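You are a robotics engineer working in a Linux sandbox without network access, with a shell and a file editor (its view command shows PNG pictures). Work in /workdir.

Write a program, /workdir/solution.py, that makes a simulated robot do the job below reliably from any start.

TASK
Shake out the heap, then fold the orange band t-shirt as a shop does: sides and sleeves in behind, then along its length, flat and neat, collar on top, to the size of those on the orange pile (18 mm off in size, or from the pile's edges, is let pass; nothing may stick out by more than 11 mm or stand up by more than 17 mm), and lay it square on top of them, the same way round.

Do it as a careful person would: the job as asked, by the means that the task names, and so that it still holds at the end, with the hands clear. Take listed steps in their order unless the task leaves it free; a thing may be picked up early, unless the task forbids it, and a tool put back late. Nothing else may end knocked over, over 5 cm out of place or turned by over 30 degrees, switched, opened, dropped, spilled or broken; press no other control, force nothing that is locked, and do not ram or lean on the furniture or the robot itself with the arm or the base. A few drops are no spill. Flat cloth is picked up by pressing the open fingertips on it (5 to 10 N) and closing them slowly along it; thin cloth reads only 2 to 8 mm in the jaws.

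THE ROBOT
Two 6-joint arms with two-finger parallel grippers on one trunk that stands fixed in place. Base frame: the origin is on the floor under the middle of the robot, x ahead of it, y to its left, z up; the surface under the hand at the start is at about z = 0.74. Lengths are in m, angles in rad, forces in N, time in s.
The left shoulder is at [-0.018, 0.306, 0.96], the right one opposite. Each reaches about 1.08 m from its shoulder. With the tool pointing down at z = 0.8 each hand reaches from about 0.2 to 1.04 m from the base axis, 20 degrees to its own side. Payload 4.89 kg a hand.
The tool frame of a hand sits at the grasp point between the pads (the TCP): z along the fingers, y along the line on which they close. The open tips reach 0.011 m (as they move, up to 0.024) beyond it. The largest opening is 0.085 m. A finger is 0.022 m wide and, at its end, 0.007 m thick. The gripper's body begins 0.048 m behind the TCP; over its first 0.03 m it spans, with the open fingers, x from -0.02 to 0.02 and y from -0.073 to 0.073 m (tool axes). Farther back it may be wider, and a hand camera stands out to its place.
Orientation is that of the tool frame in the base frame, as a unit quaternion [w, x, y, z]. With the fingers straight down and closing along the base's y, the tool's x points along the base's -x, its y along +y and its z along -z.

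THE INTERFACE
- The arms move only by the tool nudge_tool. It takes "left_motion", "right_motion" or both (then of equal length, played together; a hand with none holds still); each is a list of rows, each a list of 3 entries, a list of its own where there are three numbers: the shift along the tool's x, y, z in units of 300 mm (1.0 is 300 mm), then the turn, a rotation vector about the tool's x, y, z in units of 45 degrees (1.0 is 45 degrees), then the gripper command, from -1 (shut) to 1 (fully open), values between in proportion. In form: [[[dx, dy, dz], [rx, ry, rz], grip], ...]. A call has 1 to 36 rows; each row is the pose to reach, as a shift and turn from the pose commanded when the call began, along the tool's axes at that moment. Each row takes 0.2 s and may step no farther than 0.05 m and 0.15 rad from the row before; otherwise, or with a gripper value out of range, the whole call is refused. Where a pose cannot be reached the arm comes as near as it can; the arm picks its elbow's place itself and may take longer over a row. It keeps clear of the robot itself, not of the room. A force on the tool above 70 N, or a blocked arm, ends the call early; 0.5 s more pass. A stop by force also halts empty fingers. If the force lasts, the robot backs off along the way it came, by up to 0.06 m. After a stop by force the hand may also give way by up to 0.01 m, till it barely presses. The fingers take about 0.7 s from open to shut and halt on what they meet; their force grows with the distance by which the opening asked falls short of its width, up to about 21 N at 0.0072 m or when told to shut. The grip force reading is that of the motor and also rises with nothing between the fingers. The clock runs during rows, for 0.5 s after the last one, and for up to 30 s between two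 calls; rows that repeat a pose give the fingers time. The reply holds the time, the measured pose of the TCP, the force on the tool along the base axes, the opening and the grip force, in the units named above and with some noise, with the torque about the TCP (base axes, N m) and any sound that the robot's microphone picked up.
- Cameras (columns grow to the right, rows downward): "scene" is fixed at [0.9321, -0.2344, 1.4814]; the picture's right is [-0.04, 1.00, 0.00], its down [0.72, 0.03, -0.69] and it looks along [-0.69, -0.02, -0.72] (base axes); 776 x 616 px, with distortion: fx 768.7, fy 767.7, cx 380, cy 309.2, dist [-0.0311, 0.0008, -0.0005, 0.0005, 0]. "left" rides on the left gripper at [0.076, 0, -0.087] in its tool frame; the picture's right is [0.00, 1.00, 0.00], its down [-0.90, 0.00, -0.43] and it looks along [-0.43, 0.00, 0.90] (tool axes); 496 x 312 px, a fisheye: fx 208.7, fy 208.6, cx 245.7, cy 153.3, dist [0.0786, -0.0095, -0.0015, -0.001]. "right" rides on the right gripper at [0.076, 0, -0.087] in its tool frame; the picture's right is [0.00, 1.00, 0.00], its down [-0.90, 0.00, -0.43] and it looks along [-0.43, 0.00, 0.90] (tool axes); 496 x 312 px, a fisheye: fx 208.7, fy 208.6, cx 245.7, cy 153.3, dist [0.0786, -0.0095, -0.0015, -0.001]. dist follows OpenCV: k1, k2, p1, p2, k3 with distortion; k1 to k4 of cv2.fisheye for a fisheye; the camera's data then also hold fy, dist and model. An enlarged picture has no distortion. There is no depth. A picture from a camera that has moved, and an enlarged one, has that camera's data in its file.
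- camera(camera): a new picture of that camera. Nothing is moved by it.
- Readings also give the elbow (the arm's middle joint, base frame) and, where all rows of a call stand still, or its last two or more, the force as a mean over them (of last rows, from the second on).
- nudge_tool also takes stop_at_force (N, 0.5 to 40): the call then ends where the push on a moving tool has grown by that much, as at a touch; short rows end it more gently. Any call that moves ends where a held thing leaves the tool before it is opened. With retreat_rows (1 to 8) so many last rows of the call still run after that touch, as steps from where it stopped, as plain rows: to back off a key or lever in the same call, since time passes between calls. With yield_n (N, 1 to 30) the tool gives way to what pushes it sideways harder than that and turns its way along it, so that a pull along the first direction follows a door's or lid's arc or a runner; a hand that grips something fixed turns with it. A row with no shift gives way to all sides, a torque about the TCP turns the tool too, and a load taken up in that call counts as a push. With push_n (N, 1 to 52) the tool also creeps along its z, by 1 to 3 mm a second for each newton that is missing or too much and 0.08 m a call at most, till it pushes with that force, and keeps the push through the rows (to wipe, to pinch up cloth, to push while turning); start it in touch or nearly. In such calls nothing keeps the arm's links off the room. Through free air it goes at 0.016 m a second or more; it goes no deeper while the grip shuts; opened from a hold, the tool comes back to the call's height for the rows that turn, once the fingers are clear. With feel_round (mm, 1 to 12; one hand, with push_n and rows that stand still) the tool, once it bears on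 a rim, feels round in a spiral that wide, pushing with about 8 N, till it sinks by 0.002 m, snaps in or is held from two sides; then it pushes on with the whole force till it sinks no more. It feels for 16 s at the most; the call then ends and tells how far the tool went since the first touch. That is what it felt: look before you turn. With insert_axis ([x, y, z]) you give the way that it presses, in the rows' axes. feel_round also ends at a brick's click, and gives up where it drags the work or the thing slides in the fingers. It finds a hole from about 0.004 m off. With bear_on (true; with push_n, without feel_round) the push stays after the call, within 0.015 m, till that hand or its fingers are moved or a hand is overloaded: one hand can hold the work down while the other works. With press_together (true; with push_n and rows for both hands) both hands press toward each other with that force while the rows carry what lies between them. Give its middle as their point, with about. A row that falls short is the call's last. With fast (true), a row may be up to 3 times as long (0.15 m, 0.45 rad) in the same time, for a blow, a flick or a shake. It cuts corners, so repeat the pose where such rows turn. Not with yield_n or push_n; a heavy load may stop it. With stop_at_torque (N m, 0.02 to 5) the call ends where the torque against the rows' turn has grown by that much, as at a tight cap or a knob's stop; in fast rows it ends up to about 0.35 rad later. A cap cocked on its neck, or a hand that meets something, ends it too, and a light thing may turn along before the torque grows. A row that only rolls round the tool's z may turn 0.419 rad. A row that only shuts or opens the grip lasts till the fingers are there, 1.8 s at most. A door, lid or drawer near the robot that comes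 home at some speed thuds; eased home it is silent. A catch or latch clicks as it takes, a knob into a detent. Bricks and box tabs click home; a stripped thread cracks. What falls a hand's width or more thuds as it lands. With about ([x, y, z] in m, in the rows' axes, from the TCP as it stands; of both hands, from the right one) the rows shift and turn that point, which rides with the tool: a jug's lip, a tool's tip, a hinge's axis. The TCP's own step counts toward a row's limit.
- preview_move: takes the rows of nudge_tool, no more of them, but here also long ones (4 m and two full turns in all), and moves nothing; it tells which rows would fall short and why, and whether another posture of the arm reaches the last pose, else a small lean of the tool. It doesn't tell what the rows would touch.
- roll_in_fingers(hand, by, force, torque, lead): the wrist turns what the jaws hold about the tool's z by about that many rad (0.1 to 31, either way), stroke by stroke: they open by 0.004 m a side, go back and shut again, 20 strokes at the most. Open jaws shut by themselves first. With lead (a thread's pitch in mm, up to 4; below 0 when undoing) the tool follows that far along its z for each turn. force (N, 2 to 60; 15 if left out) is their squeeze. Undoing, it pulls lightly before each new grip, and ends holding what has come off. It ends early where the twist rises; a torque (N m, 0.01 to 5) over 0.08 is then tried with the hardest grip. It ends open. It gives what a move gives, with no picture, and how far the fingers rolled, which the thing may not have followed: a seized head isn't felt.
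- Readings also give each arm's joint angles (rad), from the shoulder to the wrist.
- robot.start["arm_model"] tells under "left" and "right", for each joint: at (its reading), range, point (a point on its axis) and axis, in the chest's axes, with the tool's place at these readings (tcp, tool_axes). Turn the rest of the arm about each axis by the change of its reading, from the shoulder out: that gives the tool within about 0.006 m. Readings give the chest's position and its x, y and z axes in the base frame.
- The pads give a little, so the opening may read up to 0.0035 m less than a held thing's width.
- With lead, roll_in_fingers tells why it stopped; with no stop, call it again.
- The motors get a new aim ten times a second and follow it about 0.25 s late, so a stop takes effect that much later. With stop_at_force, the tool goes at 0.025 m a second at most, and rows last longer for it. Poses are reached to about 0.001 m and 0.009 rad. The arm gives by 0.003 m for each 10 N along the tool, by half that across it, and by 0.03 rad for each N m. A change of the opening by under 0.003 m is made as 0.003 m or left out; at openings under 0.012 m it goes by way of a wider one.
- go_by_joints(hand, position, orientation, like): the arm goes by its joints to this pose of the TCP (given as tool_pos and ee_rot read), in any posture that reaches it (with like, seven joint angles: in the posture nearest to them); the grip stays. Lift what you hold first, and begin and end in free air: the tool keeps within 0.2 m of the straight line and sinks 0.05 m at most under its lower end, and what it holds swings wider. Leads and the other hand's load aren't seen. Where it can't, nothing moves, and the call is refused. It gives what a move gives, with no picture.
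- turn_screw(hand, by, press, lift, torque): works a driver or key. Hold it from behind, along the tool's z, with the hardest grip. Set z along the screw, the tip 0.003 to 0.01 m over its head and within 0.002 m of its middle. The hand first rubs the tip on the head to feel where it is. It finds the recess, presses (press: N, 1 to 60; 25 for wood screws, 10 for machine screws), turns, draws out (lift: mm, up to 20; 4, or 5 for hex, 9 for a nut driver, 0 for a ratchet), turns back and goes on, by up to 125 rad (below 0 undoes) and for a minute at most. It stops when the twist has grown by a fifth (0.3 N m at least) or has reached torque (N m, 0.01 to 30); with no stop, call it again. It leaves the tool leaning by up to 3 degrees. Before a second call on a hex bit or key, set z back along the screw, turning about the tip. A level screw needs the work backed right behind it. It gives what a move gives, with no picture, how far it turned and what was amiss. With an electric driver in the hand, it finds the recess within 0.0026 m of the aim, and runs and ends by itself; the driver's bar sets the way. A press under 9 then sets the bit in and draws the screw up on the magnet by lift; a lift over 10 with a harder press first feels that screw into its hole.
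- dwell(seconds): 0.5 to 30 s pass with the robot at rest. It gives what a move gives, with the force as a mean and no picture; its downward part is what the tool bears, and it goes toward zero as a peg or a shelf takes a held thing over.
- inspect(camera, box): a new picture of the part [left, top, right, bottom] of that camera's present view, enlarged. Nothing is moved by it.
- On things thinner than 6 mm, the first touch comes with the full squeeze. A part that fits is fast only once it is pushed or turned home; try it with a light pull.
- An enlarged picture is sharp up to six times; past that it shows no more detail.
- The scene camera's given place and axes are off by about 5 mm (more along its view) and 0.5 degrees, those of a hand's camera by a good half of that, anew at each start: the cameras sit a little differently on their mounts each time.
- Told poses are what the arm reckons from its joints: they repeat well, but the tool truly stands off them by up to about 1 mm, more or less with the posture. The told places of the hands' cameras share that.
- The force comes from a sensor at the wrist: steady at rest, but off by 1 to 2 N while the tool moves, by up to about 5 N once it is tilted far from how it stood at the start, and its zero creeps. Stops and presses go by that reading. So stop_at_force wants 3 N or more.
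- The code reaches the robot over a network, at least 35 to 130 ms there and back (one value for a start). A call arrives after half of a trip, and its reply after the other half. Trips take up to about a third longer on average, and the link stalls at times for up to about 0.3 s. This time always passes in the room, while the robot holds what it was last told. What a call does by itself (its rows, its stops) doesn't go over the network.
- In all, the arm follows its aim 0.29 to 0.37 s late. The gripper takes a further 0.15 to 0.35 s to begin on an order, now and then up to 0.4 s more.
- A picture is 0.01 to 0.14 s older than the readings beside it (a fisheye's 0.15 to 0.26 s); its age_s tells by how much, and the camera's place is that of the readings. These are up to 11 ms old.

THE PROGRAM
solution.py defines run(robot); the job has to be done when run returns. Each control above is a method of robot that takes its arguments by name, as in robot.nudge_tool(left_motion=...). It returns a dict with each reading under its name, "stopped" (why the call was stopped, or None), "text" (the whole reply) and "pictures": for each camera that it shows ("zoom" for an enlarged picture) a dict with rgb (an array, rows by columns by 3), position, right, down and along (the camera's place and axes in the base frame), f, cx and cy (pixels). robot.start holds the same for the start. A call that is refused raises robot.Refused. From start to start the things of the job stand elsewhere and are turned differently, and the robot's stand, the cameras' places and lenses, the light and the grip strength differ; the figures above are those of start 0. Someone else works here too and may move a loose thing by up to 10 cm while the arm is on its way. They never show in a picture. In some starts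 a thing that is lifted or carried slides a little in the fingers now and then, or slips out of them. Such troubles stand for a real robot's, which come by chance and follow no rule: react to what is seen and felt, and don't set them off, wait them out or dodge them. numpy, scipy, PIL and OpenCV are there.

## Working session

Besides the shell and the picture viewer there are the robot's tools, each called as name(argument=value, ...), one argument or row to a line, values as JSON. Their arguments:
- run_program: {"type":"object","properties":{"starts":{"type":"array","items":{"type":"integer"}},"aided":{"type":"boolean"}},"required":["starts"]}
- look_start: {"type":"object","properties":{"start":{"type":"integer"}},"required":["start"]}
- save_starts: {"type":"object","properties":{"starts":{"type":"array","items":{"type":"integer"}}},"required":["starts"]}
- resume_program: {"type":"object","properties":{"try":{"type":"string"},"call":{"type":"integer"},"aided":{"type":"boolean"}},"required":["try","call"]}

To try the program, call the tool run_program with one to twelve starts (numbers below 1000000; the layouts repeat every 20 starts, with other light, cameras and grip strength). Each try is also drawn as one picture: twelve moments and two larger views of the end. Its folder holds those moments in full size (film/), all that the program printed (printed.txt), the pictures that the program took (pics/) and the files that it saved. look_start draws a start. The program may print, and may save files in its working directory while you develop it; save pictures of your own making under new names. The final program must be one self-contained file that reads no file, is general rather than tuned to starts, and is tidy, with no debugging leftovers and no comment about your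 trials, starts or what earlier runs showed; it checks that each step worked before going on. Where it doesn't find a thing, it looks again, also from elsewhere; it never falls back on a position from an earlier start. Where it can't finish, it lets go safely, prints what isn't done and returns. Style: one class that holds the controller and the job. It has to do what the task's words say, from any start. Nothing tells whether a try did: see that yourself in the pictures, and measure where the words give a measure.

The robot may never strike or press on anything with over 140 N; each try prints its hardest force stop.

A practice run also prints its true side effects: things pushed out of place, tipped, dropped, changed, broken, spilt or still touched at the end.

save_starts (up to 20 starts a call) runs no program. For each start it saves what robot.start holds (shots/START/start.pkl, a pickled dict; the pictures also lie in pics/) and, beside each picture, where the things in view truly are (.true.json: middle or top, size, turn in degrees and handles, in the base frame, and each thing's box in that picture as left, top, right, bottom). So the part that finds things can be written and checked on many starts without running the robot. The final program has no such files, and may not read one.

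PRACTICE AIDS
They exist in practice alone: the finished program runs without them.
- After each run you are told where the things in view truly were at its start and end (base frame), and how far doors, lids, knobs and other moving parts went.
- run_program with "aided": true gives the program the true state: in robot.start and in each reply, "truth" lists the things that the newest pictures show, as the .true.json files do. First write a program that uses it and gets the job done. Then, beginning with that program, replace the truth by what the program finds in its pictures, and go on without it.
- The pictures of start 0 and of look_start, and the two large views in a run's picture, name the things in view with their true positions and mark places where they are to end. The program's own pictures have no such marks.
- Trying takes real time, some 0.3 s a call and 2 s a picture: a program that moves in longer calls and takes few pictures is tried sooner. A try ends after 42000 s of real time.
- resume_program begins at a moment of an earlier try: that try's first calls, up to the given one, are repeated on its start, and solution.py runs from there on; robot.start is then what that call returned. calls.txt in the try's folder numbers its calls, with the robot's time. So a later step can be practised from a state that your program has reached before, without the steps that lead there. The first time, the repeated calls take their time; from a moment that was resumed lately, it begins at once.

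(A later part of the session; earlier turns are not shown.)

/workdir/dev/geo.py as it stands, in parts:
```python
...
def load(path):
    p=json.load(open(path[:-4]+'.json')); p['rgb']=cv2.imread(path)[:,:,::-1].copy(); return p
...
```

```bash
cd /workdir; cat dev/kin.py; cat dev/geo.py; cat dev/data.py; cat dev/sheet.py; cat dev/tile.py; cat dev/t6.py
```

```text
import numpy as np
from scipy.spatial.transform import Rotation as Rot
SIDE={'left':1,'right':-1}
RANGE=np.array([[-2.967,2.967],[-1.658,1.955],[0.035,2.862],[-1.152,4.765],[-2.967,2.967],[-3.054,3.054]])
def ik(h,p,R):
    """joint angles (6) and link points; None when out of reach"""
    s=SIDE[h]; base=np.array([0.06,0.42*s,0.96]); z=R[:,2]; w=np.asarray(p)-0.242*z-base
    r=np.hypot(w[0],w[1])
    if r<0.14: return None
    az=np.arctan2(w[1],w[0])+s*np.arcsin(0.134/r)
    d=np.array([np.cos(az),np.sin(az),0]); n=np.array([-d[1],d[0],0])
    a=np.cross(z,n); 
    if np.linalg.norm(a)<1e-6: return None
    a/=np.linalg.norm(a)
    v=w-0.1*a; u,hh=v@d,v[2]; L=np.hypot(u,hh)
    c=(L*L-0.425**2-0.392**2)/(2*0.425*0.392)
    if abs(c)>1: return None
    q3=np.arccos(c); q2=np.arctan2(u,hh)-np.arctan2(0.392*np.sin(q3),0.425+0.392*np.cos(q3))
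    q4=(q2+q3+np.pi/2-np.arctan2(a@d,a[2]))
    q4=(q4+1.3)%(2*np.pi)-1.3
    q5=np.arccos(np.clip(-s*(z@n),-1,1))
    q6=-s*np.arctan2(R[:,1]@a,-R[:,0]@a)
    el=base+0.425*(np.sin(q2)*d+np.cos(q2)*np.array([0,0,1]))
    pts=dict(base=base,sh=base-s*0.138*n,el1=el-s*0.138*n,el2=el-s*0.007*n,w1=base+u*d+[0,0,hh]-s*0.007*n,w2=base+v,w3=base+w,tcp=np.asarray(p))
    return np.array([-s*az,q2,q3,q4,q5,q6]),pts
def segdist(a,b,c,d):
    t=np.linspace(0,1,9)[:,None]; P=a+t*(b-a); e=d-c
    u=np.clip((P-c)@e/(e@e+1e-12),0,1)[:,None]
    return np.linalg.norm(P-(c+u*e),axis=1).min()
def caps(h,p,R):
    r=ik(h,p,R)
    if r is None: return None
    k=r[1]; z=R[:,2]; p=np.asarray(p)
    return [(k['base']-[0,0,0.16],k['base'],0.065),(k['base'],k['sh'],0.062),(k['sh'],k['el1'],0.058),(k['el1'],k['el2'],0.06),(k['el2'],k['w1'],0.045),(k['w1'],k['w2'],0.045),(k['w2'],k['w3'],0.045),(k['w3']-0.03*z,p-0.07*z,0.048),
            (p-0.07*z-0.04*R[:,1],p-0.07*z+0.04*R[:,1],0.025),(p-0.1*z,p-0.1*z+0.08*R[:,0],0.022)]
def clearance(pl,Rl,pr,Rr):
    A,B=caps('left',pl,Rl),caps('right',pr,Rr)
    if A is None or B is None: return -1
    return min(segdist(a,b,c,d)-r-q for a,b,r in A[4:] for c,d,q in B)if True else 0
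import numpy as np, cv2, json, pickle
def project(pic, P):
    P=np.asarray(P,float); d=P-np.asarray(pic['position'])
    x=d@np.asarray(pic['right']); y=d@np.asarray(pic['down']); z=d@np.asarray(pic['along'])
    k=pic.get('dist'); model=pic.get('model')
    if model=='fisheye':
        r=np.hypot(x,y)+1e-12; t=np.arctan2(r,z); t2=t*t
        s=t*(1+t2*(k[0]+t2*(k[1]+t2*(k[2]+t2*k[3]))))/r
        u,v=x*s,y*s; ok=t<1.3
    else:
        ok=z>0.02; z=np.where(ok,z,1); u,v=x/z,y/z
        if k is not None:
            r2=u*u+v*v; g=1+r2*(k[0]+r2*(k[1]+r2*k[4])); ok=ok&(r2<1.5)
            u,v=u*g+2*k[2]*u*v+k[3]*(r2+2*u*u), v*g+k[2]*(r2+2*v*v)+2*k[3]*u*v
    U=np.stack([pic['cx']+pic['f']*u,pic['cy']+pic.get('fy',pic['f'])*v],-1)
    return np.where(ok[...,None],U,-1e4)
def ortho(pic,z=0.742,x0=0.15,x1=1.25,y0=-1.0,y1=0.2,res=0.002):
    X,Y=np.meshgrid(np.arange(x0,x1,res),np.arange(y0,y1,res),indexing='ij')
    U=project(pic,np.stack([X,Y,np.full_like(X,z)],-1)).astype(np.float32)
    return cv2.remap(pic['rgb'],U[...,0],U[...,1],cv2.INTER_LINEAR)
def grid(im,x0=0.15,y0=-1.0,res=0.002,step=0.1):
    im=im.copy(); h,w=im.shape[:2]
    for x in np.arange(np.ceil(x0/step)*step,x0+h*res,step):
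        r=int(round((x-x0)/res)); cv2.line(im,(0,r),(8,r),(0,255,0),1); cv2.putText(im,f'{x:.1f}',(10,r+4),0,0.35,(0,255,0))
        for y in np.arange(np.ceil(y0/step)*step,y0+w*res,step):
            c=int(round((y-y0)/res)); cv2.drawMarker(im,(c,r),(0,160,255),cv2.MARKER_CROSS,4,1)
    for y in np.arange(np.ceil(y0/step)*step,y0+w*res,step):
        c=int(round((y-y0)/res)); cv2.putText(im,f'{y:.1f}',(c-12,12),0,0.35,(0,255,0))
    return im
def load(path):
    p=json.load(open(path[:-4]+'.json')); p['rgb']=cv2.imread(path)[:,:,::-1].copy(); return p
def save(path,rgb): cv2.imwrite(path,np.ascontiguousarray(rgb[:,:,::-1]))
import glob,json,os,re,sys,numpy as np,cv2
sys.path.insert(0,'/workdir/dev')
from geo import load
def surveys(run):
    """(tag, picture path, truth, previous action) for each survey picture"""
    for d in sorted(glob.glob(f'/workdir/runs/{run}_start*')):
        pics=sorted(glob.glob(d+'/pics/*.png')); pics=[p for p in pics if not os.path.basename(p).startswith('000')]
        zooms=[p for p in pics if 'zoom' in p]; L=open(d+'/log.txt').read().split('\n'); k=-1; T=None; act=''; prev=''
        for l in L:
            if l.startswith('#'):
                w=l.split()[3]
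                if w=='pic': k+=1; first=prev.startswith('view'); cur=k
                elif w.startswith(('lay','side','length','place')): act=w.split('(')[0]
                prev=w
            if l.strip().startswith('T '):
                T=json.loads(l.strip()[2:])
                if first and cur<len(zooms): yield d.split('start')[-1]+':'+os.path.basename(zooms[cur])[:3],zooms[cur],T,act; act=''
if __name__=='__main__':
    for run in ('004','005'):
        S=list(surveys(run)); print(run,len(S))
import sys,glob,cv2,numpy as np
# sheet.py run starts(comma) names(comma) [scale] [crop x0,x1,y0,y1]
run,starts,names=sys.argv[1],sys.argv[2].split(','),sys.argv[3].split(',')
sc=float(sys.argv[4]) if len(sys.argv)>4 else 0.6
x0,x1,y0,y1=map(float,sys.argv[5].split(',')) if len(sys.argv)>5 else (0.25,1.0,-0.75,0.15)
cols=[]
for s in starts:
    col=[]
    for n in names:
        f=glob.glob(f'/workdir/runs/{run}*start{s}*/v_{n}.png'); im=cv2.imread(f[0]) if f else np.zeros((550,600,3),np.uint8)
        k=im.shape[0]/1.1; im=cv2.resize(im[int((x0-.15)*k):int((x1-.15)*k),int((y0+1)*k):int((y1+1)*k)],(int((y1-y0)*500*sc),int((x1-x0)*500*sc)),interpolation=cv2.INTER_AREA)
        cv2.putText(im,f'{s}:{n}',(3,13),0,0.45,(0,255,255),1); col.append(im)
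    cols.append(np.hstack(col))
if len(names)<=2 and len(cols)>3:
    n=4 if len(names)==1 else 2; cols+=[cols[0]*0]*(-len(cols)%n); cols=[np.hstack(cols[i:i+n]) for i in range(0,len(cols),n)]
cv2.imwrite('/workdir/dev/o.png',np.vstack(cols))
import sys,cv2,numpy as np,os
# tile.py cols size files...
cols,size=int(sys.argv[1]),int(sys.argv[2]); ims=[]
for f in sys.argv[3:]:
    im=cv2.imread(f); k=size/max(im.shape[:2]); im=cv2.resize(im,None,fx=k,fy=k,interpolation=cv2.INTER_AREA); o=np.zeros((size,size,3),np.uint8); o[:im.shape[0],:im.shape[1]]=im[:size,:size]
    cv2.putText(o,f.split('start')[-1].replace('/pics/',':')[:-4],(3,14),0,0.45,(0,255,255),1); ims.append(o)
ims+=[ims[0]*0]*(-len(ims)%cols)
cv2.imwrite('/workdir/dev/o.png',np.vstack([np.hstack(ims[i:i+cols]) for i in range(0,len(ims),cols)]))
import sys,glob; sys.path.insert(0,'/workdir/dev')
exec(open('/workdir/dev/base.py').read())
def P(h,q,z,yaw,lean=(0,0)):
    out=unit([q[0]-0.06,q[1]-0.42*SIDE[h]])
    for a in range(0,80,2):
        L=np.array(lean,float)+a*out; R=tool(yaw,tilt(L,np.linalg.norm(L))); p=P3(q,0.74+z)-0.024*R[:,2]
        if reach_ok(h,p,R,0.25): return p,R,a
    return p,R,99
def chk(tag,l,r):
    a,b=P('left',*l),P('right',*r); print(f'{tag:22s} lean {a[2]:2d} {b[2]:2d} clear {clearance(a[0],a[1],b[0],b[1]):.3f}')
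for xc,yh,phi in ((0.655,-0.02,270),(0.63,-0.02,270),(0.655,-0.04,258),(0.64,0.0,280)):
    v=rot2([1,0],phi); u=rot2(v,90); W=lambda a,b:np.array([xc,yh])+a*u+b*v; y0=phi-270
    print(xc,yh,phi)
    chk('far side',(W(.16,.02),0,y0-90),(W(.26,.34),0,y0+90)); chk('near side',(W(-.16,.02),0,y0-90),(W(-.26,.34),0,y0+90))
    chk('near folded',(W(-.06,.02),0,y0-90),(W(.04,.34),0,y0+90)); 
    for ll,lr in (((0,0),(0,0)),((10,0),(0,0)),((15,0),(-10,0)),((15,0),(0,0))):
        print(' leans',ll,lr)
        for b,z in ((0.01,0),(0.1,0.13),(0.23,0.17),(0.35,0.13),(0.43,0.015)): chk(f'  A {b}',(W(-.085,b),z,y0,ll),(W(.085,b),z,y0,lr))
        chk('  fold edge',(W(-.085,.24),0,y0,ll),(W(.085,.24),0,y0,lr))
```

```bash
cd /workdir; python3 dev/sheet.py 005 209,210,211 0,1,2,3,4,F,R,Lf,L 0.45; ls runs/005_start209 runs/005_start209/film; head -60 runs/005_start209/log.txt | cut -c1-220; cat runs/005_start209/calls.txt | head -20
```

```text
runs/005_start209:
calls.txt
film
film.png
log.txt
pics
printed.txt
solution.py
v_0.png
v_1.png
v_2.png
v_3.png
v_4.png
v_5.png
v_F.png
v_L.png
v_Lf.png
v_R.png
v_p.png

runs/005_start209/film:
00_0s.png
01_14s.png
02_28s.png
03_43s.png
04_57s.png
05_69s.png
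06_75s.png
07_87s.png
08_99s.png
09_113s.png
10_131s.png
11_141s.png
cfg {'bite': 0.034, 'anchor': 1, 'lean': 4, 'extra': -0.006, 'end_lean': 30, 'wipe': True, 'tbite': 0.055, 'tthick': 0.006, 'tlean': 14, 'place_lean': 45}
#1 [4s] t=1.6 view(3)  l [0.45,0.2,1.0] F[-0.1,-0.7,0.1] w0.0853 | r [0.56,-0.45,1.2] F[0.1,0.0,-0.2] w0.0853
#2 [7s] t=1.6 pic right  l [0.45,0.2,1.0] F[-0.1,-0.7,0.1] w0.0853 | r [0.56,-0.45,1.2] F[0.1,0.0,-0.2] w0.0853
    T {"own_corners": [[0.582,-0.354,0.742],[0.506,-0.373,0.741],[0.485,-0.252,0.741],[0.562,-0.423,0.743]],"neck": [0.41,-0.297,0.741],"lies_open": 0.17,"top_z": 0.867}
    == 0 area 0.0302
    exposed [0, 0, 1, 0]
#3 [51s] t=3.8 down(6)  l [0.45,0.2,1.0] F[0.1,-0.2,0.2] w0.0853 | r [0.488,-0.248,0.77] F[-0.1,-0.5,2.2] w0.0515
#4 [285s] t=8.8 lift(20)  l [0.45,0.2,1.0] F[-0.3,-0.3,0.0] w0.0853 | r [0.552,-0.021,1.369] F[0.4,-0.2,-1.0] w0.0015
#5 [365s] t=10.7 view(8)  l [0.45,0.2,1.0] F[-0.2,-0.4,0.4] w0.0853 | r [0.552,-0.021,1.398] F[0.3,0.3,-0.3] w0.0452
    ! ['right hand out of reach, approached as far as the arm can: row 5 (row 5: joint 3 at its end (1 is at the shoulder); short by 0.004 m and 0.0 rad)']
#6 [370s] t=10.7 pic right  l [0.45,0.2,1.0] F[-0.2,-0.4,0.4] w0.0853 | r [0.552,-0.021,1.398] F[0.3,0.3,-0.3] w0.0452
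    T {"own_corners": [[0.699,0.025,0.747],[0.565,0.099,0.732],[0.401,0.037,0.745],[0.618,-0.109,0.744]],"neck": [0.479,-0.086,0.763],"lies_open": 0.29,"top_z": 0.827}
    == 1 area 0.0542
#7 [378s] t=10.7 pic right  l [0.45,0.2,1.0] F[-0.2,-0.4,0.4] w0.0853 | r [0.552,-0.021,1.398] F[0.3,0.3,-0.3] w0.0452
    T {"own_corners": [[0.699,0.025,0.747],[0.565,0.099,0.732],[0.401,0.037,0.745],[0.618,-0.109,0.744]],"neck": [0.479,-0.086,0.763],"lies_open": 0.29,"top_z": 0.827}
#8 [383s] t=10.7 pic right  l [0.45,0.2,1.0] F[-0.2,-0.4,0.4] w0.0853 | r [0.552,-0.021,1.398] F[0.3,0.3,-0.3] w0.0452
    T {"own_corners": [[0.699,0.025,0.747],[0.565,0.098,0.731],[0.401,0.037,0.745],[0.618,-0.109,0.744]],"neck": [0.479,-0.086,0.763],"lies_open": 0.29,"top_z": 0.827}
    exposed [1, 0, 0, 0]
#9 [413s] t=14.0 down(8)  l [0.45,0.2,1.0] F[0.1,0.0,0.3] w0.0853 | r [0.702,0.025,0.768] F[0.2,-0.1,0.6] w0.0512
#10 [568s] t=18.6 lift(19)  l [0.45,0.2,1.0] F[0.8,0.5,0.2] w0.0853 | r [0.549,-0.02,1.37] F[0.3,0.5,-0.9] w0.0032
#11 [675s] t=21.6 lay(11)  l [0.45,0.2,1.0] F[0.0,0.3,0.0] w0.0853 | r [0.76,-0.55,0.786] F[0.2,0.5,-0.3] w0.0032
#12 [742s] t=24.8 view(12)  l [0.45,0.2,1.0] F[0.2,0.5,0.2] w0.0853 | r [0.661,-0.24,1.28] F[0.1,0.3,-0.1] w0.0853
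#13 [743s] t=24.8 pic right  l [0.45,0.2,1.0] F[0.2,0.5,0.2] w0.0853 | r [0.661,-0.24,1.28] F[0.1,0.3,-0.1] w0.0853
    T {"own_corners": [[0.764,-0.562,0.769],[0.627,-0.316,0.771],[0.482,-0.122,0.744],[0.711,-0.297,0.741]],"neck": [0.643,-0.118,0.742],"lies_open": 0.39,"top_z": 0.785}
    == 2 area 0.0683
#14 [746s] t=24.8 pic right  l [0.45,0.2,1.0] F[0.2,0.5,0.2] w0.0853 | r [0.661,-0.24,1.28] F[0.1,0.3,-0.1] w0.0853
    T {"own_corners": [[0.764,-0.562,0.769],[0.627,-0.316,0.771],[0.482,-0.122,0.744],[0.711,-0.297,0.741]],"neck": [0.643,-0.118,0.742],"lies_open": 0.39,"top_z": 0.785}
#15 [747s] t=24.8 pic right  l [0.45,0.2,1.0] F[0.2,0.5,0.2] w0.0853 | r [0.661,-0.24,1.28] F[0.1,0.3,-0.1] w0.0853
    T {"own_corners": [[0.764,-0.562,0.769],[0.627,-0.316,0.771],[0.482,-0.122,0.744],[0.711,-0.297,0.741]],"neck": [0.643,-0.118,0.742],"lies_open": 0.39,"top_z": 0.785}
#16 [748s] t=24.8 pic right  l [0.45,0.2,1.0] F[0.2,0.5,0.2] w0.0853 | r [0.661,-0.24,1.28] F[0.1,0.3,-0.1] w0.0853
    T {"own_corners": [[0.764,-0.562,0.769],[0.627,-0.316,0.771],[0.482,-0.122,0.744],[0.711,-0.297,0.741]],"neck": [0.643,-0.118,0.742],"lies_open": 0.39,"top_z": 0.785}
#17 [749s] t=24.8 pic right  l [0.45,0.2,1.0] F[0.2,0.5,0.2] w0.0853 | r [0.661,-0.24,1.28] F[0.1,0.3,-0.1] w0.0853
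    T {"own_corners": [[0.764,-0.562,0.769],[0.627,-0.316,0.771],[0.482,-0.122,0.744],[0.711,-0.297,0.741]],"neck": [0.643,-0.118,0.742],"lies_open": 0.39,"top_z": 0.785}
    exposed [1, 0, 1, 0]
#18 [785s] t=28.0 down(9)  l [0.481,-0.126,0.765] F[0.1,-0.1,0.4] w0.0465 | r [0.759,-0.575,0.766] F[0.0,0.6,1.2] w0.0465
#19 [981s] t=31.8 lift2(15)  l [0.419,0.016,1.253] F[-0.1,-0.2,-0.5] w0.0027 | r [0.42,-0.476,1.253] F[-0.2,0.9,-1.2] w0.0035
#20 [1077s] t=34.5 stretch(11) STOP l [0.419,0.058,1.253] F[0.2,-2.9,-0.2] w0.0027 | r [0.42,-0.518,1.254] F[0.3,3.1,-0.6] w0.0035
    ! ["stopped in row 6 (right hand): the force on the tool changed by as much as was asked; the commanded pose now lies on the row's line, as far along as the tool got"]
    dist 0.492 0.577
#21 [1212s] t=38.5 lay2(16)  l [0.79,0.058,0.781] F[-0.2,-2.3,-0.3] w0.0027 | r [0.789,-0.516,0.778] F[-0.1,2.6,0.4] w0.0035
#22 [1352s] t=42.7 view(13)  l [0.449,0.199,1.0] F[0.2,-0.2,0.3] w0.0853 | r [0.66,-0.241,1.28] F[0.4,0.3,-0.4] w0.0853
#23 [1355s] t=42.7 pic right  l [0.449,0.199,1.0] F[0.2,-0.2,0.3] w0.0853 | r [0.66,-0.241,1.28] F[0.4,0.3,-0.4] w0.0853
    T {"own_corners": [[0.831,-0.544,0.746],[0.669,-0.311,0.742],[0.777,0.005,0.742],[0.512,-0.364,0.746]],"neck": [0.616,-0.105,0.742],"lies_open": 0.58,"top_z": 0.774}
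    == 3 area 0.1044
#24 [1356s] t=42.7 pic right  l [0.449,0.199,1.0] F[0.2,-0.2,0.3] w0.0853 | r [0.66,-0.241,1.28] F[0.4,0.3,-0.4] w0.0853
    T {"own_corners": [[0.831,-0.544,0.746],[0.669,-0.311,0.742],[0.777,0.005,0.742],[0.512,-0.364,0.746]],"neck": [0.616,-0.105,0.742],"lies_open": 0.58,"top_z": 0.774}
#25 [1358s] t=42.7 pic right  l [0.449,0.199,1.0] F[0.2,-0.2,0.3] w0.0853 | r [0.66,-0.241,1.28] F[0.4,0.3,-0.4] w0.0853
    T {"own_corners": [[0.831,-0.544,0.746],[0.669,-0.311,0.742],[0.777,0.005,0.742],[0.512,-0.364,0.746]],"neck": [0.616,-0.105,0.742],"lies_open": 0.58,"top_z": 0.774}
#26 [1359s] t=42.7 pic right  l [0.449,0.199,1.0] F[0.2,-0.2,0.3] w0.0853 | r [0.66,-0.241,1.28] F[0.4,0.3,-0.4] w0.0853
    T {"own_corners": [[0.831,-0.544,0.746],[0.669,-0.311,0.742],[0.777,0.005,0.742],[0.512,-0.364,0.746]],"neck": [0.616,-0.105,0.742],"lies_open": 0.58,"top_z": 0.774}
#27 [1361s] t=42.7 pic right  l [0.449,0.199,1.0] F[0.2,-0.2,0.3] w0.0853 | r [0.66,-0.241,1.28] F[0.4,0.3,-0.4] w0.0853
    T {"own_corners": [[0.831,-0.544,0.746],[0.669,-0.311,0.742],[0.777,0.005,0.742],[0.512,-0.364,0.746]],"neck": [0.616,-0.105,0.742],"lies_open": 0.58,"top_z": 0.774}
    exposed [1, 0, 1, 1]
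#28 [1401s] t=46.0 down(10)  l [0.77,-0.003,0.766] F[0.0,-0.4,1.3] w0.0465 | r [0.519,-0.37,0.767] F[0.0,-0.2,0.0] w0.0465
#29 [1639s] t=49.9 lift2(15)  l [0.419,-0.023,1.253] F[0.3,-0.6,-0.2] w0.0027 | r [0.42,-0.437,1.254] F[-0.5,0.8,-1.2] w0.0025
#30 [1798s] t=53.1 stretch(11) STOP l [0.419,0.028,1.253] F[0.1,-2.2,-0.2] w0.0027 | r [0.421,-0.489,1.254] F[0.1,2.4,-0.9] w0.0025
    ! ["stopped in row 7 (left hand): the force on the tool changed by as much as was asked; the commanded pose now lies on the row's line, as far along as the tool got"]
    dist 0.414 0.517
#31 [2004s] t=57.1 lay2(16)  l [0.791,0.026,0.781] F[-0.2,-2.3,-0.2] w0.0027 | r [0.788,-0.488,0.779] F[0.0,2.2,0.1] w0.0025
#32 [2138s] t=60.6 view(11)  l [0.45,0.2,0.998] F[-0.1,-0.2,0.5] w0.0848 | r [0.66,-0.24,1.279] F[0.0,0.2,-0.1] w0.0853
1 1.6 s nudge_tool
2 1.7 s inspect
3 3.8 s nudge_tool
4 8.8 s nudge_tool
5 10.7 s nudge_tool
6 10.8 s inspect
7 11.0 s inspect
8 11.1 s inspect
9 14.0 s nudge_tool
10 18.6 s nudge_tool
11 21.6 s nudge_tool
12 24.8 s nudge_tool
13 24.9 s inspect
14 25.1 s inspect
15 25.2 s inspect
16 25.3 s inspect
17 25.4 s inspect
18 28.0 s nudge_tool
19 31.8 s nudge_tool
20 34.5 s nudge_tool
```

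View /workdir/dev/o.png

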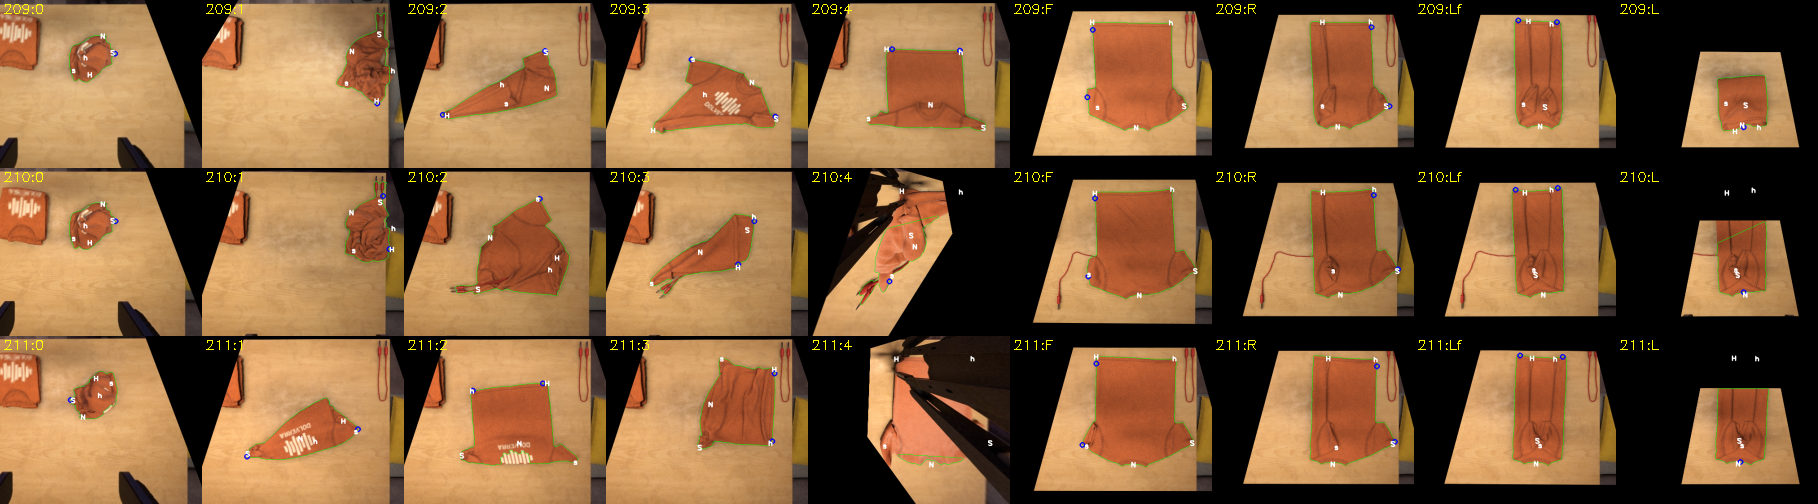

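```bash
cd /workdir; python3 dev/sheet.py 005 200,201,202,203,204,205,206,207,208 1,2,3,4,5,6,7,F 0.5; cp dev/o.png dev/o1.png; for s in 200 201 202 203 204 205 206 207 208 209 210 211; do echo -n "$s: "; grep -E "^#|dist" runs/005_start$s/log.txt | awk '{ if ($1=="dist") printf "[%s] ", $3; else if ($4 ~ /^(lift|lay\(|side|length)/) printf "%s ", $4}'; echo; done
```

```text
200: lift(21) lay(11) lift2(15) [0.521] lift2(15) [0.356] lift2(16) [0.32] 
201: lift(20) lift2(15) [0.361] lift2(15) [0.535] lift2(15) [0.387] lift2(15) [0.337] side(11) side(11) length(14) 
202: lift(21) lift(19) lift(19) lay(11) lift2(15) [0.238] lift2(15) [0.256] lift(19) lay(11) lift(19) lay(11) lift2(15) [0.411] 
203: lift(21) lay(11) lift2(15) [0.506] lift2(15) [0.334] lift2(16) 
204: lift(20) lift(19) lay(11) lift(20) lay(11) lift2(15) [0.246] lift2(15) [0.394] lift2(15) [0.332] lift2(16) [0.33] 
205: lift(20) lay(11) lift(19) lay(11) lift2(15) [0.448] lift2(15) side(11) side(11) length(14) 
206: lift(20) lift(19) lay(11) lift2(15) [0.444] lift2(15) [0.318] lift2(15) [0.289] lift2(15) [0.409] lift2(15) [0.336] 
207: lift(20) lift2(15) lift2(15) [0.534] lift2(15) [0.339] lift2(15) [0.37] lift2(15) [0.322] side(11) 
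208: lift(20) lift(19) lay(11) lift2(15) [0.554] lift(19) lift2(15) [0.345] lift2(16) [0.351] lift2(15) [0.413] 
209: lift(20) lift(19) lay(11) lift2(15) [0.577] lift2(15) [0.517] lift2(15) [0.338] side(11) side(11) length(14) 
210: lift(20) lift2(15) [0.436] lift(19) lay(11) lift2(15) [0.24] lift(21) lay(11) lift2(15) [0.347] side(11) side(11) length(14) 
211: lift(21) lay(11) lift2(15) [0.505] lift2(15) [0.355] lift2(16) [0.344] side(11) side(11) length(14) 
```

View /workdir/dev/o1.png

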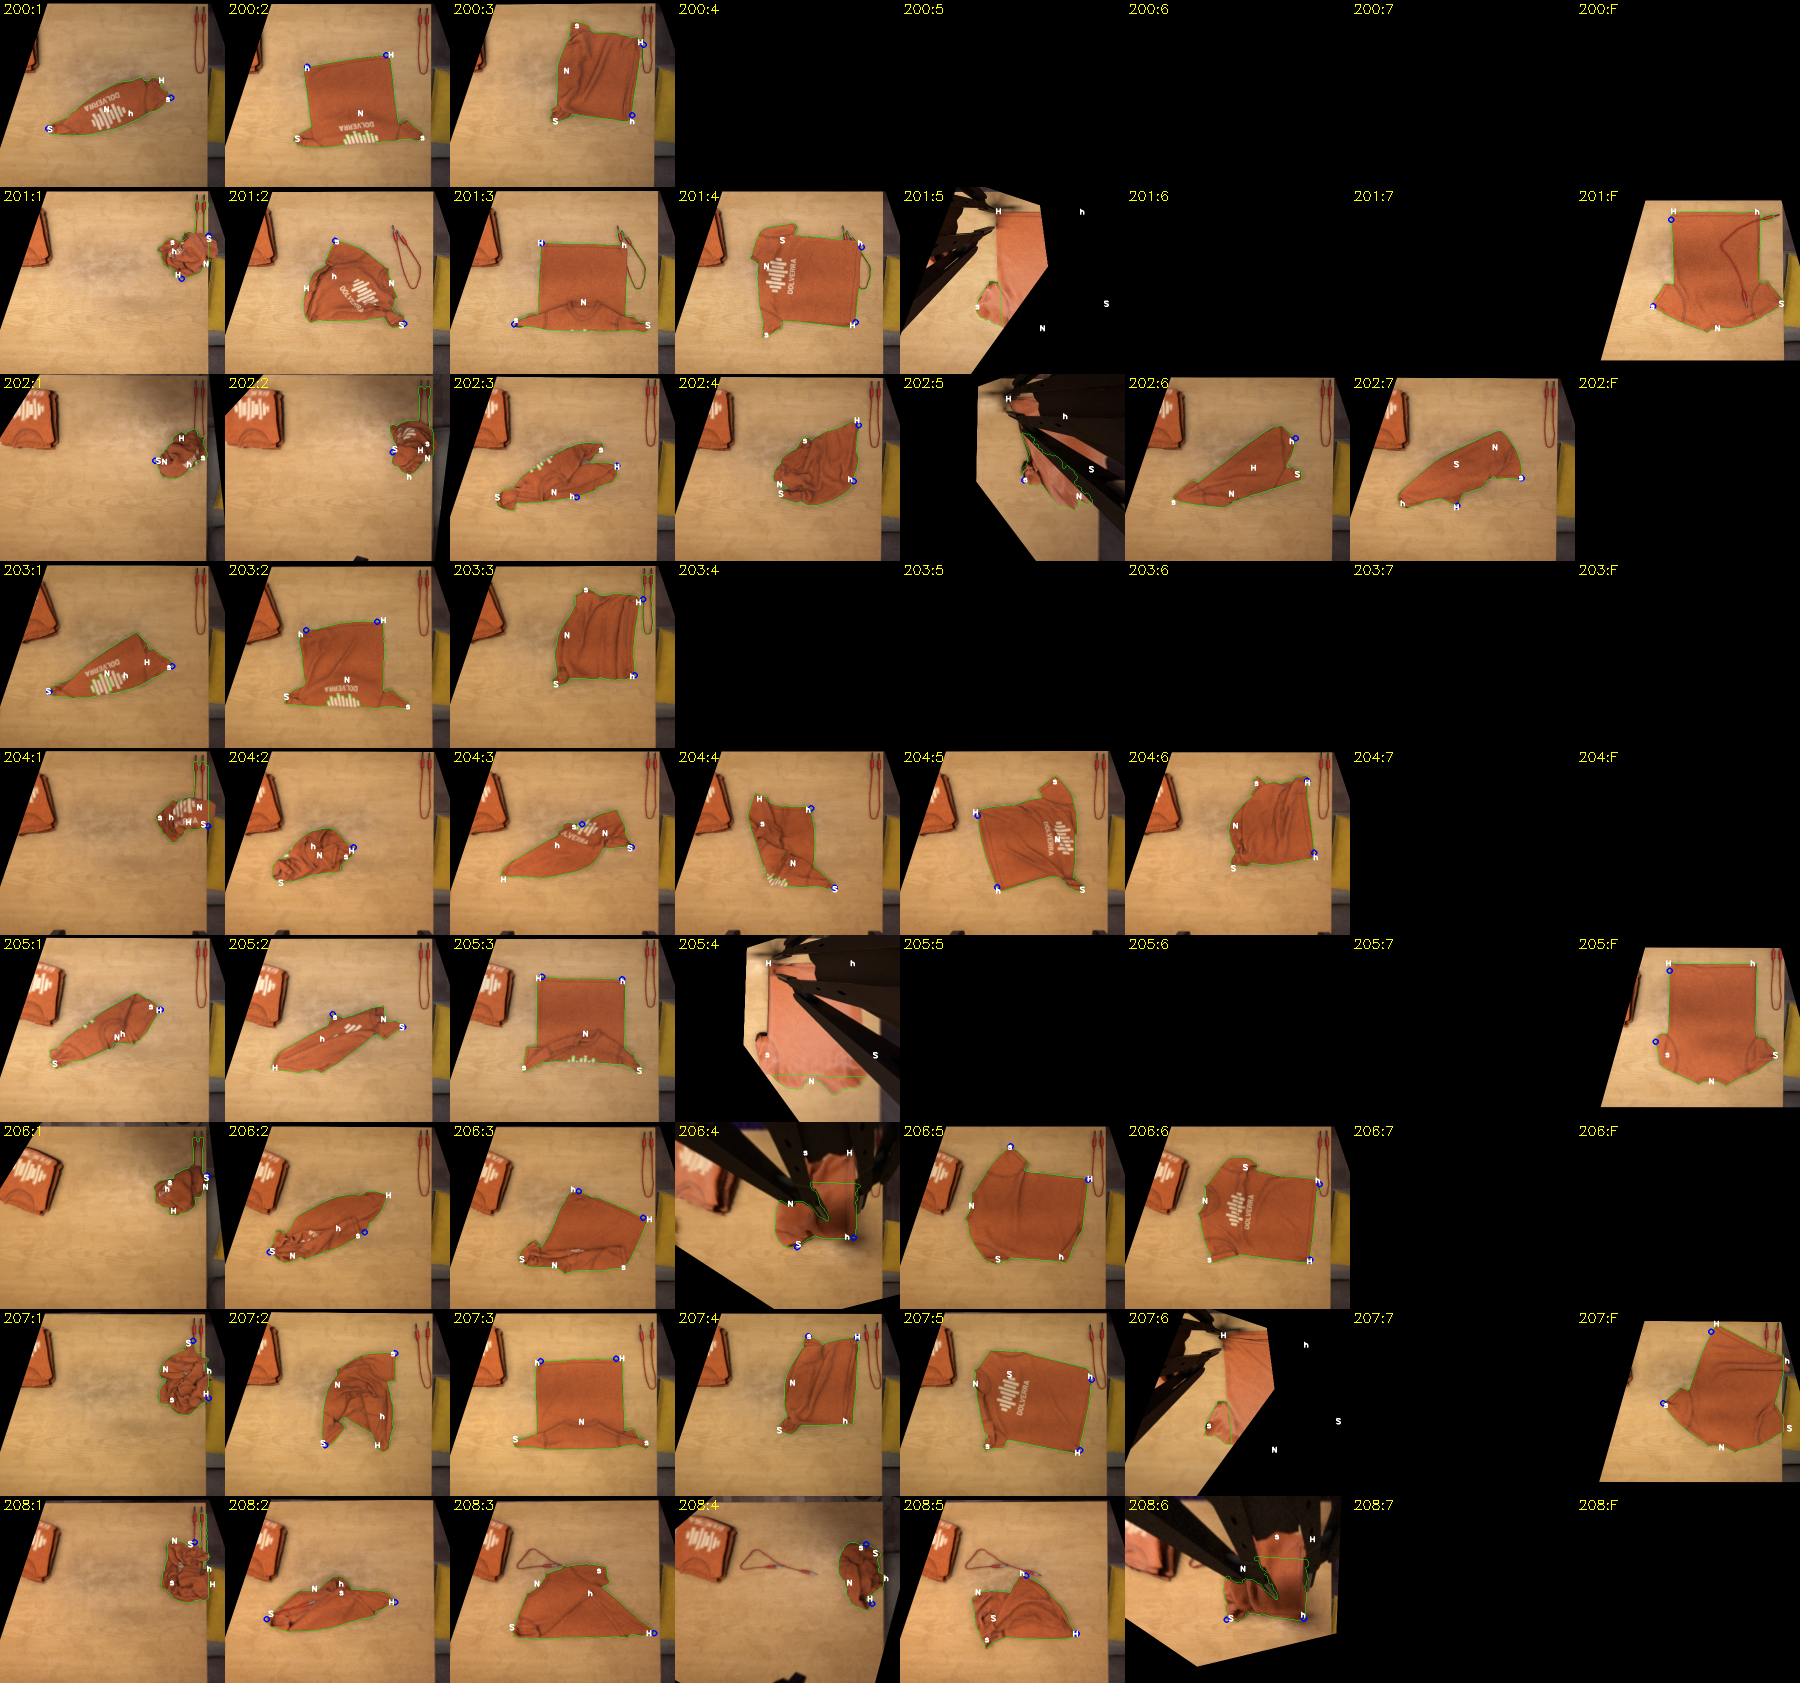

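```bash
cd /workdir; python3 - <<'E'
import json,glob,pickle,numpy as np
f=sorted(glob.glob('shots/3/pics/*true.json')); print(f)
for t in json.load(open(f[-1])): print(json.dumps(t)[:420])
for i in range(20):
    s=pickle.load(open(f'shots/{i}/start.pkl','rb')); T={}
    for f in glob.glob(f'shots/{i}/pics/*true.json'):
        for t in json.load(open(f)): T[t['name']]=t
    print(i,s['chest position'],[(k[-8:],t['centre'],t.get('yaw')) for k,t in T.items() if 'fold' in k or 'pile' in k])
E
ls runs/005_start209/pics | tail -32 | tr '\n' ' '; grep -n "side\|length\|==\|edge" runs/005_start209/log.txt | cut -c1-60 | tail -14; which gcc cc g++ clang
```

```text
['shots/3/pics/000_left.true.json', 'shots/3/pics/000_right.true.json', 'shots/3/pics/000_scene.true.json']
"time_s"
"things"
091_zoom.json 091_zoom.png 092_zoom.json 092_zoom.png 096_zoom.json 096_zoom.png 097_zoom.json 097_zoom.png 100_zoom.json 100_zoom.png 101_zoom.json 101_zoom.png 103_zoom.json 103_zoom.png 104_zoom.json 104_zoom.png 107_zoom.json 107_zoom.png 110_zoom.json 110_zoom.png 113_zoom.json 113_zoom.png 115_zoom.json 115_zoom.png 118_zoom.json 118_zoom.png 119_zoom.json 119_zoom.png 120_zoom.json 120_zoom.png 122_zoom.json 122_zoom.png 25:    == 2 area 0.0683
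44:    == 3 area 0.1044
63:    == 4 area 0.1282
84:    == 5 area 0.1003
96:    == F area 0.1692
112:#58 [3016s] t=86.7 side(11)  l [0.379,-0.27,0.776] F[0.4
120:    == R area 0.1313
129:    edge [0.109, 0.109, 0.107, 0.104, 0.105]
136:#71 [3452s] t=99.2 side(11)  l [0.374,-0.134,0.776] F[0.
144:    == Lf area 0.0985
149:    edge [0.112, 0.113, 0.112, 0.109, 0.103]
156:#82 [3953s] t=113.2 length(14)  l [0.767,-0.101,0.787] F
164:    == L area 0.0496
183:    == p area 0.0606Traceback (most recent call last):
  File "<stdin>", line 7, in <module>
TypeError: string indices must be integers, not 'str'
which: no gcc in (/usr/local/sbin:/usr/local/bin:/usr/sbin:/usr/bin:/sbin:/bin)
which: no cc in (/usr/local/sbin:/usr/local/bin:/usr/sbin:/usr/bin:/sbin:/bin)
which: no g++ in (/usr/local/sbin:/usr/local/bin:/usr/sbin:/usr/bin:/sbin:/bin)
which: no clang in (/usr/local/sbin:/usr/local/bin:/usr/sbin:/usr/bin:/sbin:/bin)
```

```bash
cd /workdir; python3 - <<'E'
import json,glob,pickle,numpy as np
f=sorted(glob.glob('shots/3/pics/*true.json'))
for t in json.load(open(f[-1]))['things']: print(json.dumps(t)[:420])
for i in range(20):
    s=pickle.load(open(f'shots/{i}/start.pkl','rb')); T={}
    for f in glob.glob(f'shots/{i}/pics/*true.json'):
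        for t in json.load(open(f))['things']: T[t['name']]=t
    print(i,s['chest position'][2],[(t['centre'],t.get('yaw')) for k,t in T.items() if 'fold' in k or 'pile' in k])
E
P=runs/005_start209/pics; ls $P/*.png | tail -42 | xargs -n1 basename | tr '\n' ' '
```

```text
{"name": "orange band t-shirt", "centre": [0.519, -0.33, 0.775], "corners": [[0.411, -0.262, 0.744], [0.491, -0.43, 0.746], [0.617, -0.395, 0.75], [0.557, -0.245, 0.75]], "top_z": 0.868, "own_corners": [[0.438, -0.325, 0.742], [0.514, -0.307, 0.741], [0.536, -0.428, 0.741], [0.458, -0.257, 0.743]], "lies_open": 0.17, "neck": [0.61, -0.382, 0.741], "box": [186, 427, 414, 628]}
{"name": "folded orange t-shirt", "centre": [0.45, -0.651, 0.771], "size": [0.215, 0.244, 0.021], "yaw": -73.0, "tilt": 0, "foot_top_z": [0.761, 0.781], "box": [-21, 397, 97, 569]}
{"name": "folded orange t-shirt", "centre": [0.46, -0.638, 0.75], "size": [0.215, 0.244, 0.021], "yaw": -75.0, "tilt": 0, "foot_top_z": [0.738, 0.762], "box": [-21, 415, 105, 591]}
{"name": "red patch lead", "centre": [0.45, 0.046, 0.743], "corners": [[0.352, 0.059, 0.747], [0.352, 0.031, 0.747], [0.543, 0.04, 0.742], [0.541, 0.056, 0.742]], "top_z": 0.747, "box": [634, 409, 735, 541]}
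{"name": "red patch plug", "centre": [0.317, 0.031, 0.747], "size": [0.014, 0.014, 0.074], "yaw": -100.0, "tilt": 90, "foot_top_z": [0.74, 0.754], "box": [614, 372, 640, 413]}
{"name": "red patch plug", "centre": [0.317, 0.059, 0.747], "size": [0.014, 0.014, 0.074], "yaw": -134.0, "tilt": 90, "foot_top_z": [0.74, 0.754], "box": [637, 371, 664, 411]}
{"name": "blue patch plug", "centre": [0.317, -0.851, 0.747], "size": [0.014, 0.014, 0.074], "yaw": -116.0, "tilt": 90, "foot_top_z": [0.74, 0.754]}
0 0.9602 [([0.429, -0.705, 0.75], -93.0)]
1 0.9601 [([0.462, -0.655, 0.75], -86.0)]
2 0.9601 [([0.447, -0.621, 0.75], -93.0)]
3 0.9601 [([0.46, -0.638, 0.75], -75.0)]
4 0.96 [([0.491, -0.637, 0.75], -81.0)]
5 0.96 [([0.492, -0.617, 0.75], -104.0)]
6 0.9599 [([0.486, -0.622, 0.75], -112.0)]
7 0.9601 [([0.451, -0.631, 0.75], -88.0)]
8 0.96 [([0.456, -0.634, 0.75], -108.0)]
9 0.96 [([0.438, -0.685, 0.75], -98.0)]
10 0.9599 [([0.473, -0.646, 0.75], -98.0)]
11 0.96 [([0.458, -0.675, 0.75], -93.0)]
12 0.9599 [([0.443, -0.641, 0.75], -107.0)]
13 0.9599 [([0.495, -0.618, 0.75], -71.0)]
14 0.96 [([0.469, -0.667, 0.75], -99.0)]
15 0.96 [([0.498, -0.621, 0.75], -77.0)]
16 0.96 [([0.465, -0.634, 0.75], -98.0)]
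17 0.96 [([0.449, -0.64, 0.75], -109.0)]
18 0.96 [([0.507, -0.612, 0.75], -74.0)]
19 0.96 [([0.489, -0.621, 0.75], -74.0)]
044_zoom.png 045_zoom.png 054_zoom.png 055_zoom.png 056_zoom.png 057_zoom.png 058_zoom.png 060_zoom.png 061_zoom.png 062_zoom.png 063_zoom.png 064_zoom.png 068_zoom.png 069_zoom.png 072_zoom.png 073_zoom.png 075_zoom.png 076_zoom.png 077_zoom.png 078_zoom.png 079_zoom.png 083_zoom.png 084_zoom.png 087_zoom.png 088_zoom.png 090_zoom.png 091_zoom.png 092_zoom.png 096_zoom.png 097_zoom.png 100_zoom.png 101_zoom.png 103_zoom.png 104_zoom.png 107_zoom.png 110_zoom.png 113_zoom.png 115_zoom.png 118_zoom.png 119_zoom.png 120_zoom.png 122_zoom.png 
```

```bash
cd /workdir; P=runs/005_start209/pics; python3 dev/tile.py 4 400 $P/075_zoom.png $P/083_zoom.png $P/084_zoom.png $P/087_zoom.png $P/090_zoom.png $P/096_zoom.png $P/100_zoom.png $P/101_zoom.png $P/103_zoom.png $P/107_zoom.png $P/110_zoom.png $P/122_zoom.png; sed -n '156,175p' runs/005_start209/log.txt | cut -c1-230
```

```text
#82 [3953s] t=113.2 length(14)  l [0.767,-0.101,0.787] F[0.9,-0.1,1.5] w0.004 | r [0.786,-0.274,0.786] F[-0.5,0.5,0.8] w0.0053
#83 [3959s] t=113.2 pic left  l [0.767,-0.101,0.787] F[0.9,-0.1,1.5] w0.004 | r [0.786,-0.274,0.786] F[-0.5,0.5,0.8] w0.0053
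    T {"own_corners": [[0.776,-0.237,0.783],[0.77,-0.121,0.791],[0.72,-0.176,0.763],[0.709,-0.262,0.753]],"neck": [0.805,-0.192,0.742],"lies_open": 0.27,"top_z": 0.793}
#84 [3963s] t=113.2 pic right  l [0.767,-0.101,0.787] F[0.9,-0.1,1.5] w0.004 | r [0.786,-0.274,0.786] F[-0.5,0.5,0.8] w0.0053
    T {"own_corners": [[0.776,-0.237,0.783],[0.77,-0.121,0.791],[0.72,-0.176,0.763],[0.709,-0.262,0.753]],"neck": [0.805,-0.192,0.742],"lies_open": 0.27,"top_z": 0.793}
#85 [4042s] t=117.9 view(15)  l [0.451,0.2,1.001] F[0.3,0.0,0.1] w0.0853 | r [0.661,-0.201,1.15] F[0.3,0.0,-0.3] w0.0853
#86 [4043s] t=117.9 pic right  l [0.451,0.2,1.001] F[0.3,0.0,0.1] w0.0853 | r [0.661,-0.201,1.15] F[0.3,0.0,-0.3] w0.0853
    T {"own_corners": [[0.835,-0.223,0.744],[0.817,-0.115,0.747],[0.719,-0.176,0.763],[0.708,-0.262,0.754]],"neck": [0.805,-0.192,0.742],"lies_open": 0.28,"top_z": 0.777}
    == L area 0.0496
#87 [4044s] t=117.9 pic right  l [0.451,0.2,1.001] F[0.3,0.0,0.1] w0.0853 | r [0.661,-0.201,1.15] F[0.3,0.0,-0.3] w0.0853
    T {"own_corners": [[0.835,-0.223,0.744],[0.817,-0.115,0.747],[0.719,-0.176,0.763],[0.708,-0.262,0.754]],"neck": [0.805,-0.192,0.742],"lies_open": 0.28,"top_z": 0.777}
#88 [4048s] t=119.7 go(3)  l [0.45,0.2,1.001] F[0.0,0.2,0.1] w0.0853 | r [0.527,-0.148,0.921] F[-0.8,0.9,0.9] w0.0853
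#89 [4050s] t=119.7 pic right  l [0.45,0.2,1.001] F[0.0,0.2,0.1] w0.0853 | r [0.527,-0.148,0.921] F[-0.8,0.9,0.9] w0.0853
    T {"own_corners": [[0.835,-0.223,0.744],[0.817,-0.115,0.747],[0.719,-0.176,0.763],[0.708,-0.262,0.754]],"neck": [0.805,-0.192,0.742],"lies_open": 0.28,"top_z": 0.777}
#90 [4060s] t=122.4 down(9)  l [0.451,0.2,1.001] F[0.0,0.2,0.5] w0.0853 | r [0.799,-0.185,0.769] F[0.4,0.2,0.8] w0.0705
#91 [4115s] t=125.3 close(7)  l [0.45,0.2,1.001] F[0.2,0.4,0.2] w0.0853 | r [0.77,-0.186,0.768] F[0.2,0.4,3.0] w0.0027
#92 [4118s] t=125.3 pic right  l [0.45,0.2,1.001] F[0.2,0.4,0.2] w0.0853 | r [0.77,-0.186,0.768] F[0.2,0.4,3.0] w0.0027
    T {"own_corners": [[0.813,-0.203,0.742],[0.811,-0.129,0.746],[0.714,-0.178,0.767],[0.706,-0.261,0.754]],"neck": [0.769,-0.192,0.741],"lies_open": 0.26,"top_z": 0.786}
#93 [4338s] t=131.4 carry(26)  l [0.45,-0.1,0.95] F[0.6,1.1,0.8] w0.0853 | r [0.308,-0.67,1.031] F[0.6,0.3,-1.1] w0.0027
#94 [4344s] t=131.4 pic left  l [0.45,-0.1,0.95] F[0.6,1.1,0.8] w0.0853 | r [0.308,-0.67,1.031] F[0.6,0.3,-1.1] w0.0027
```

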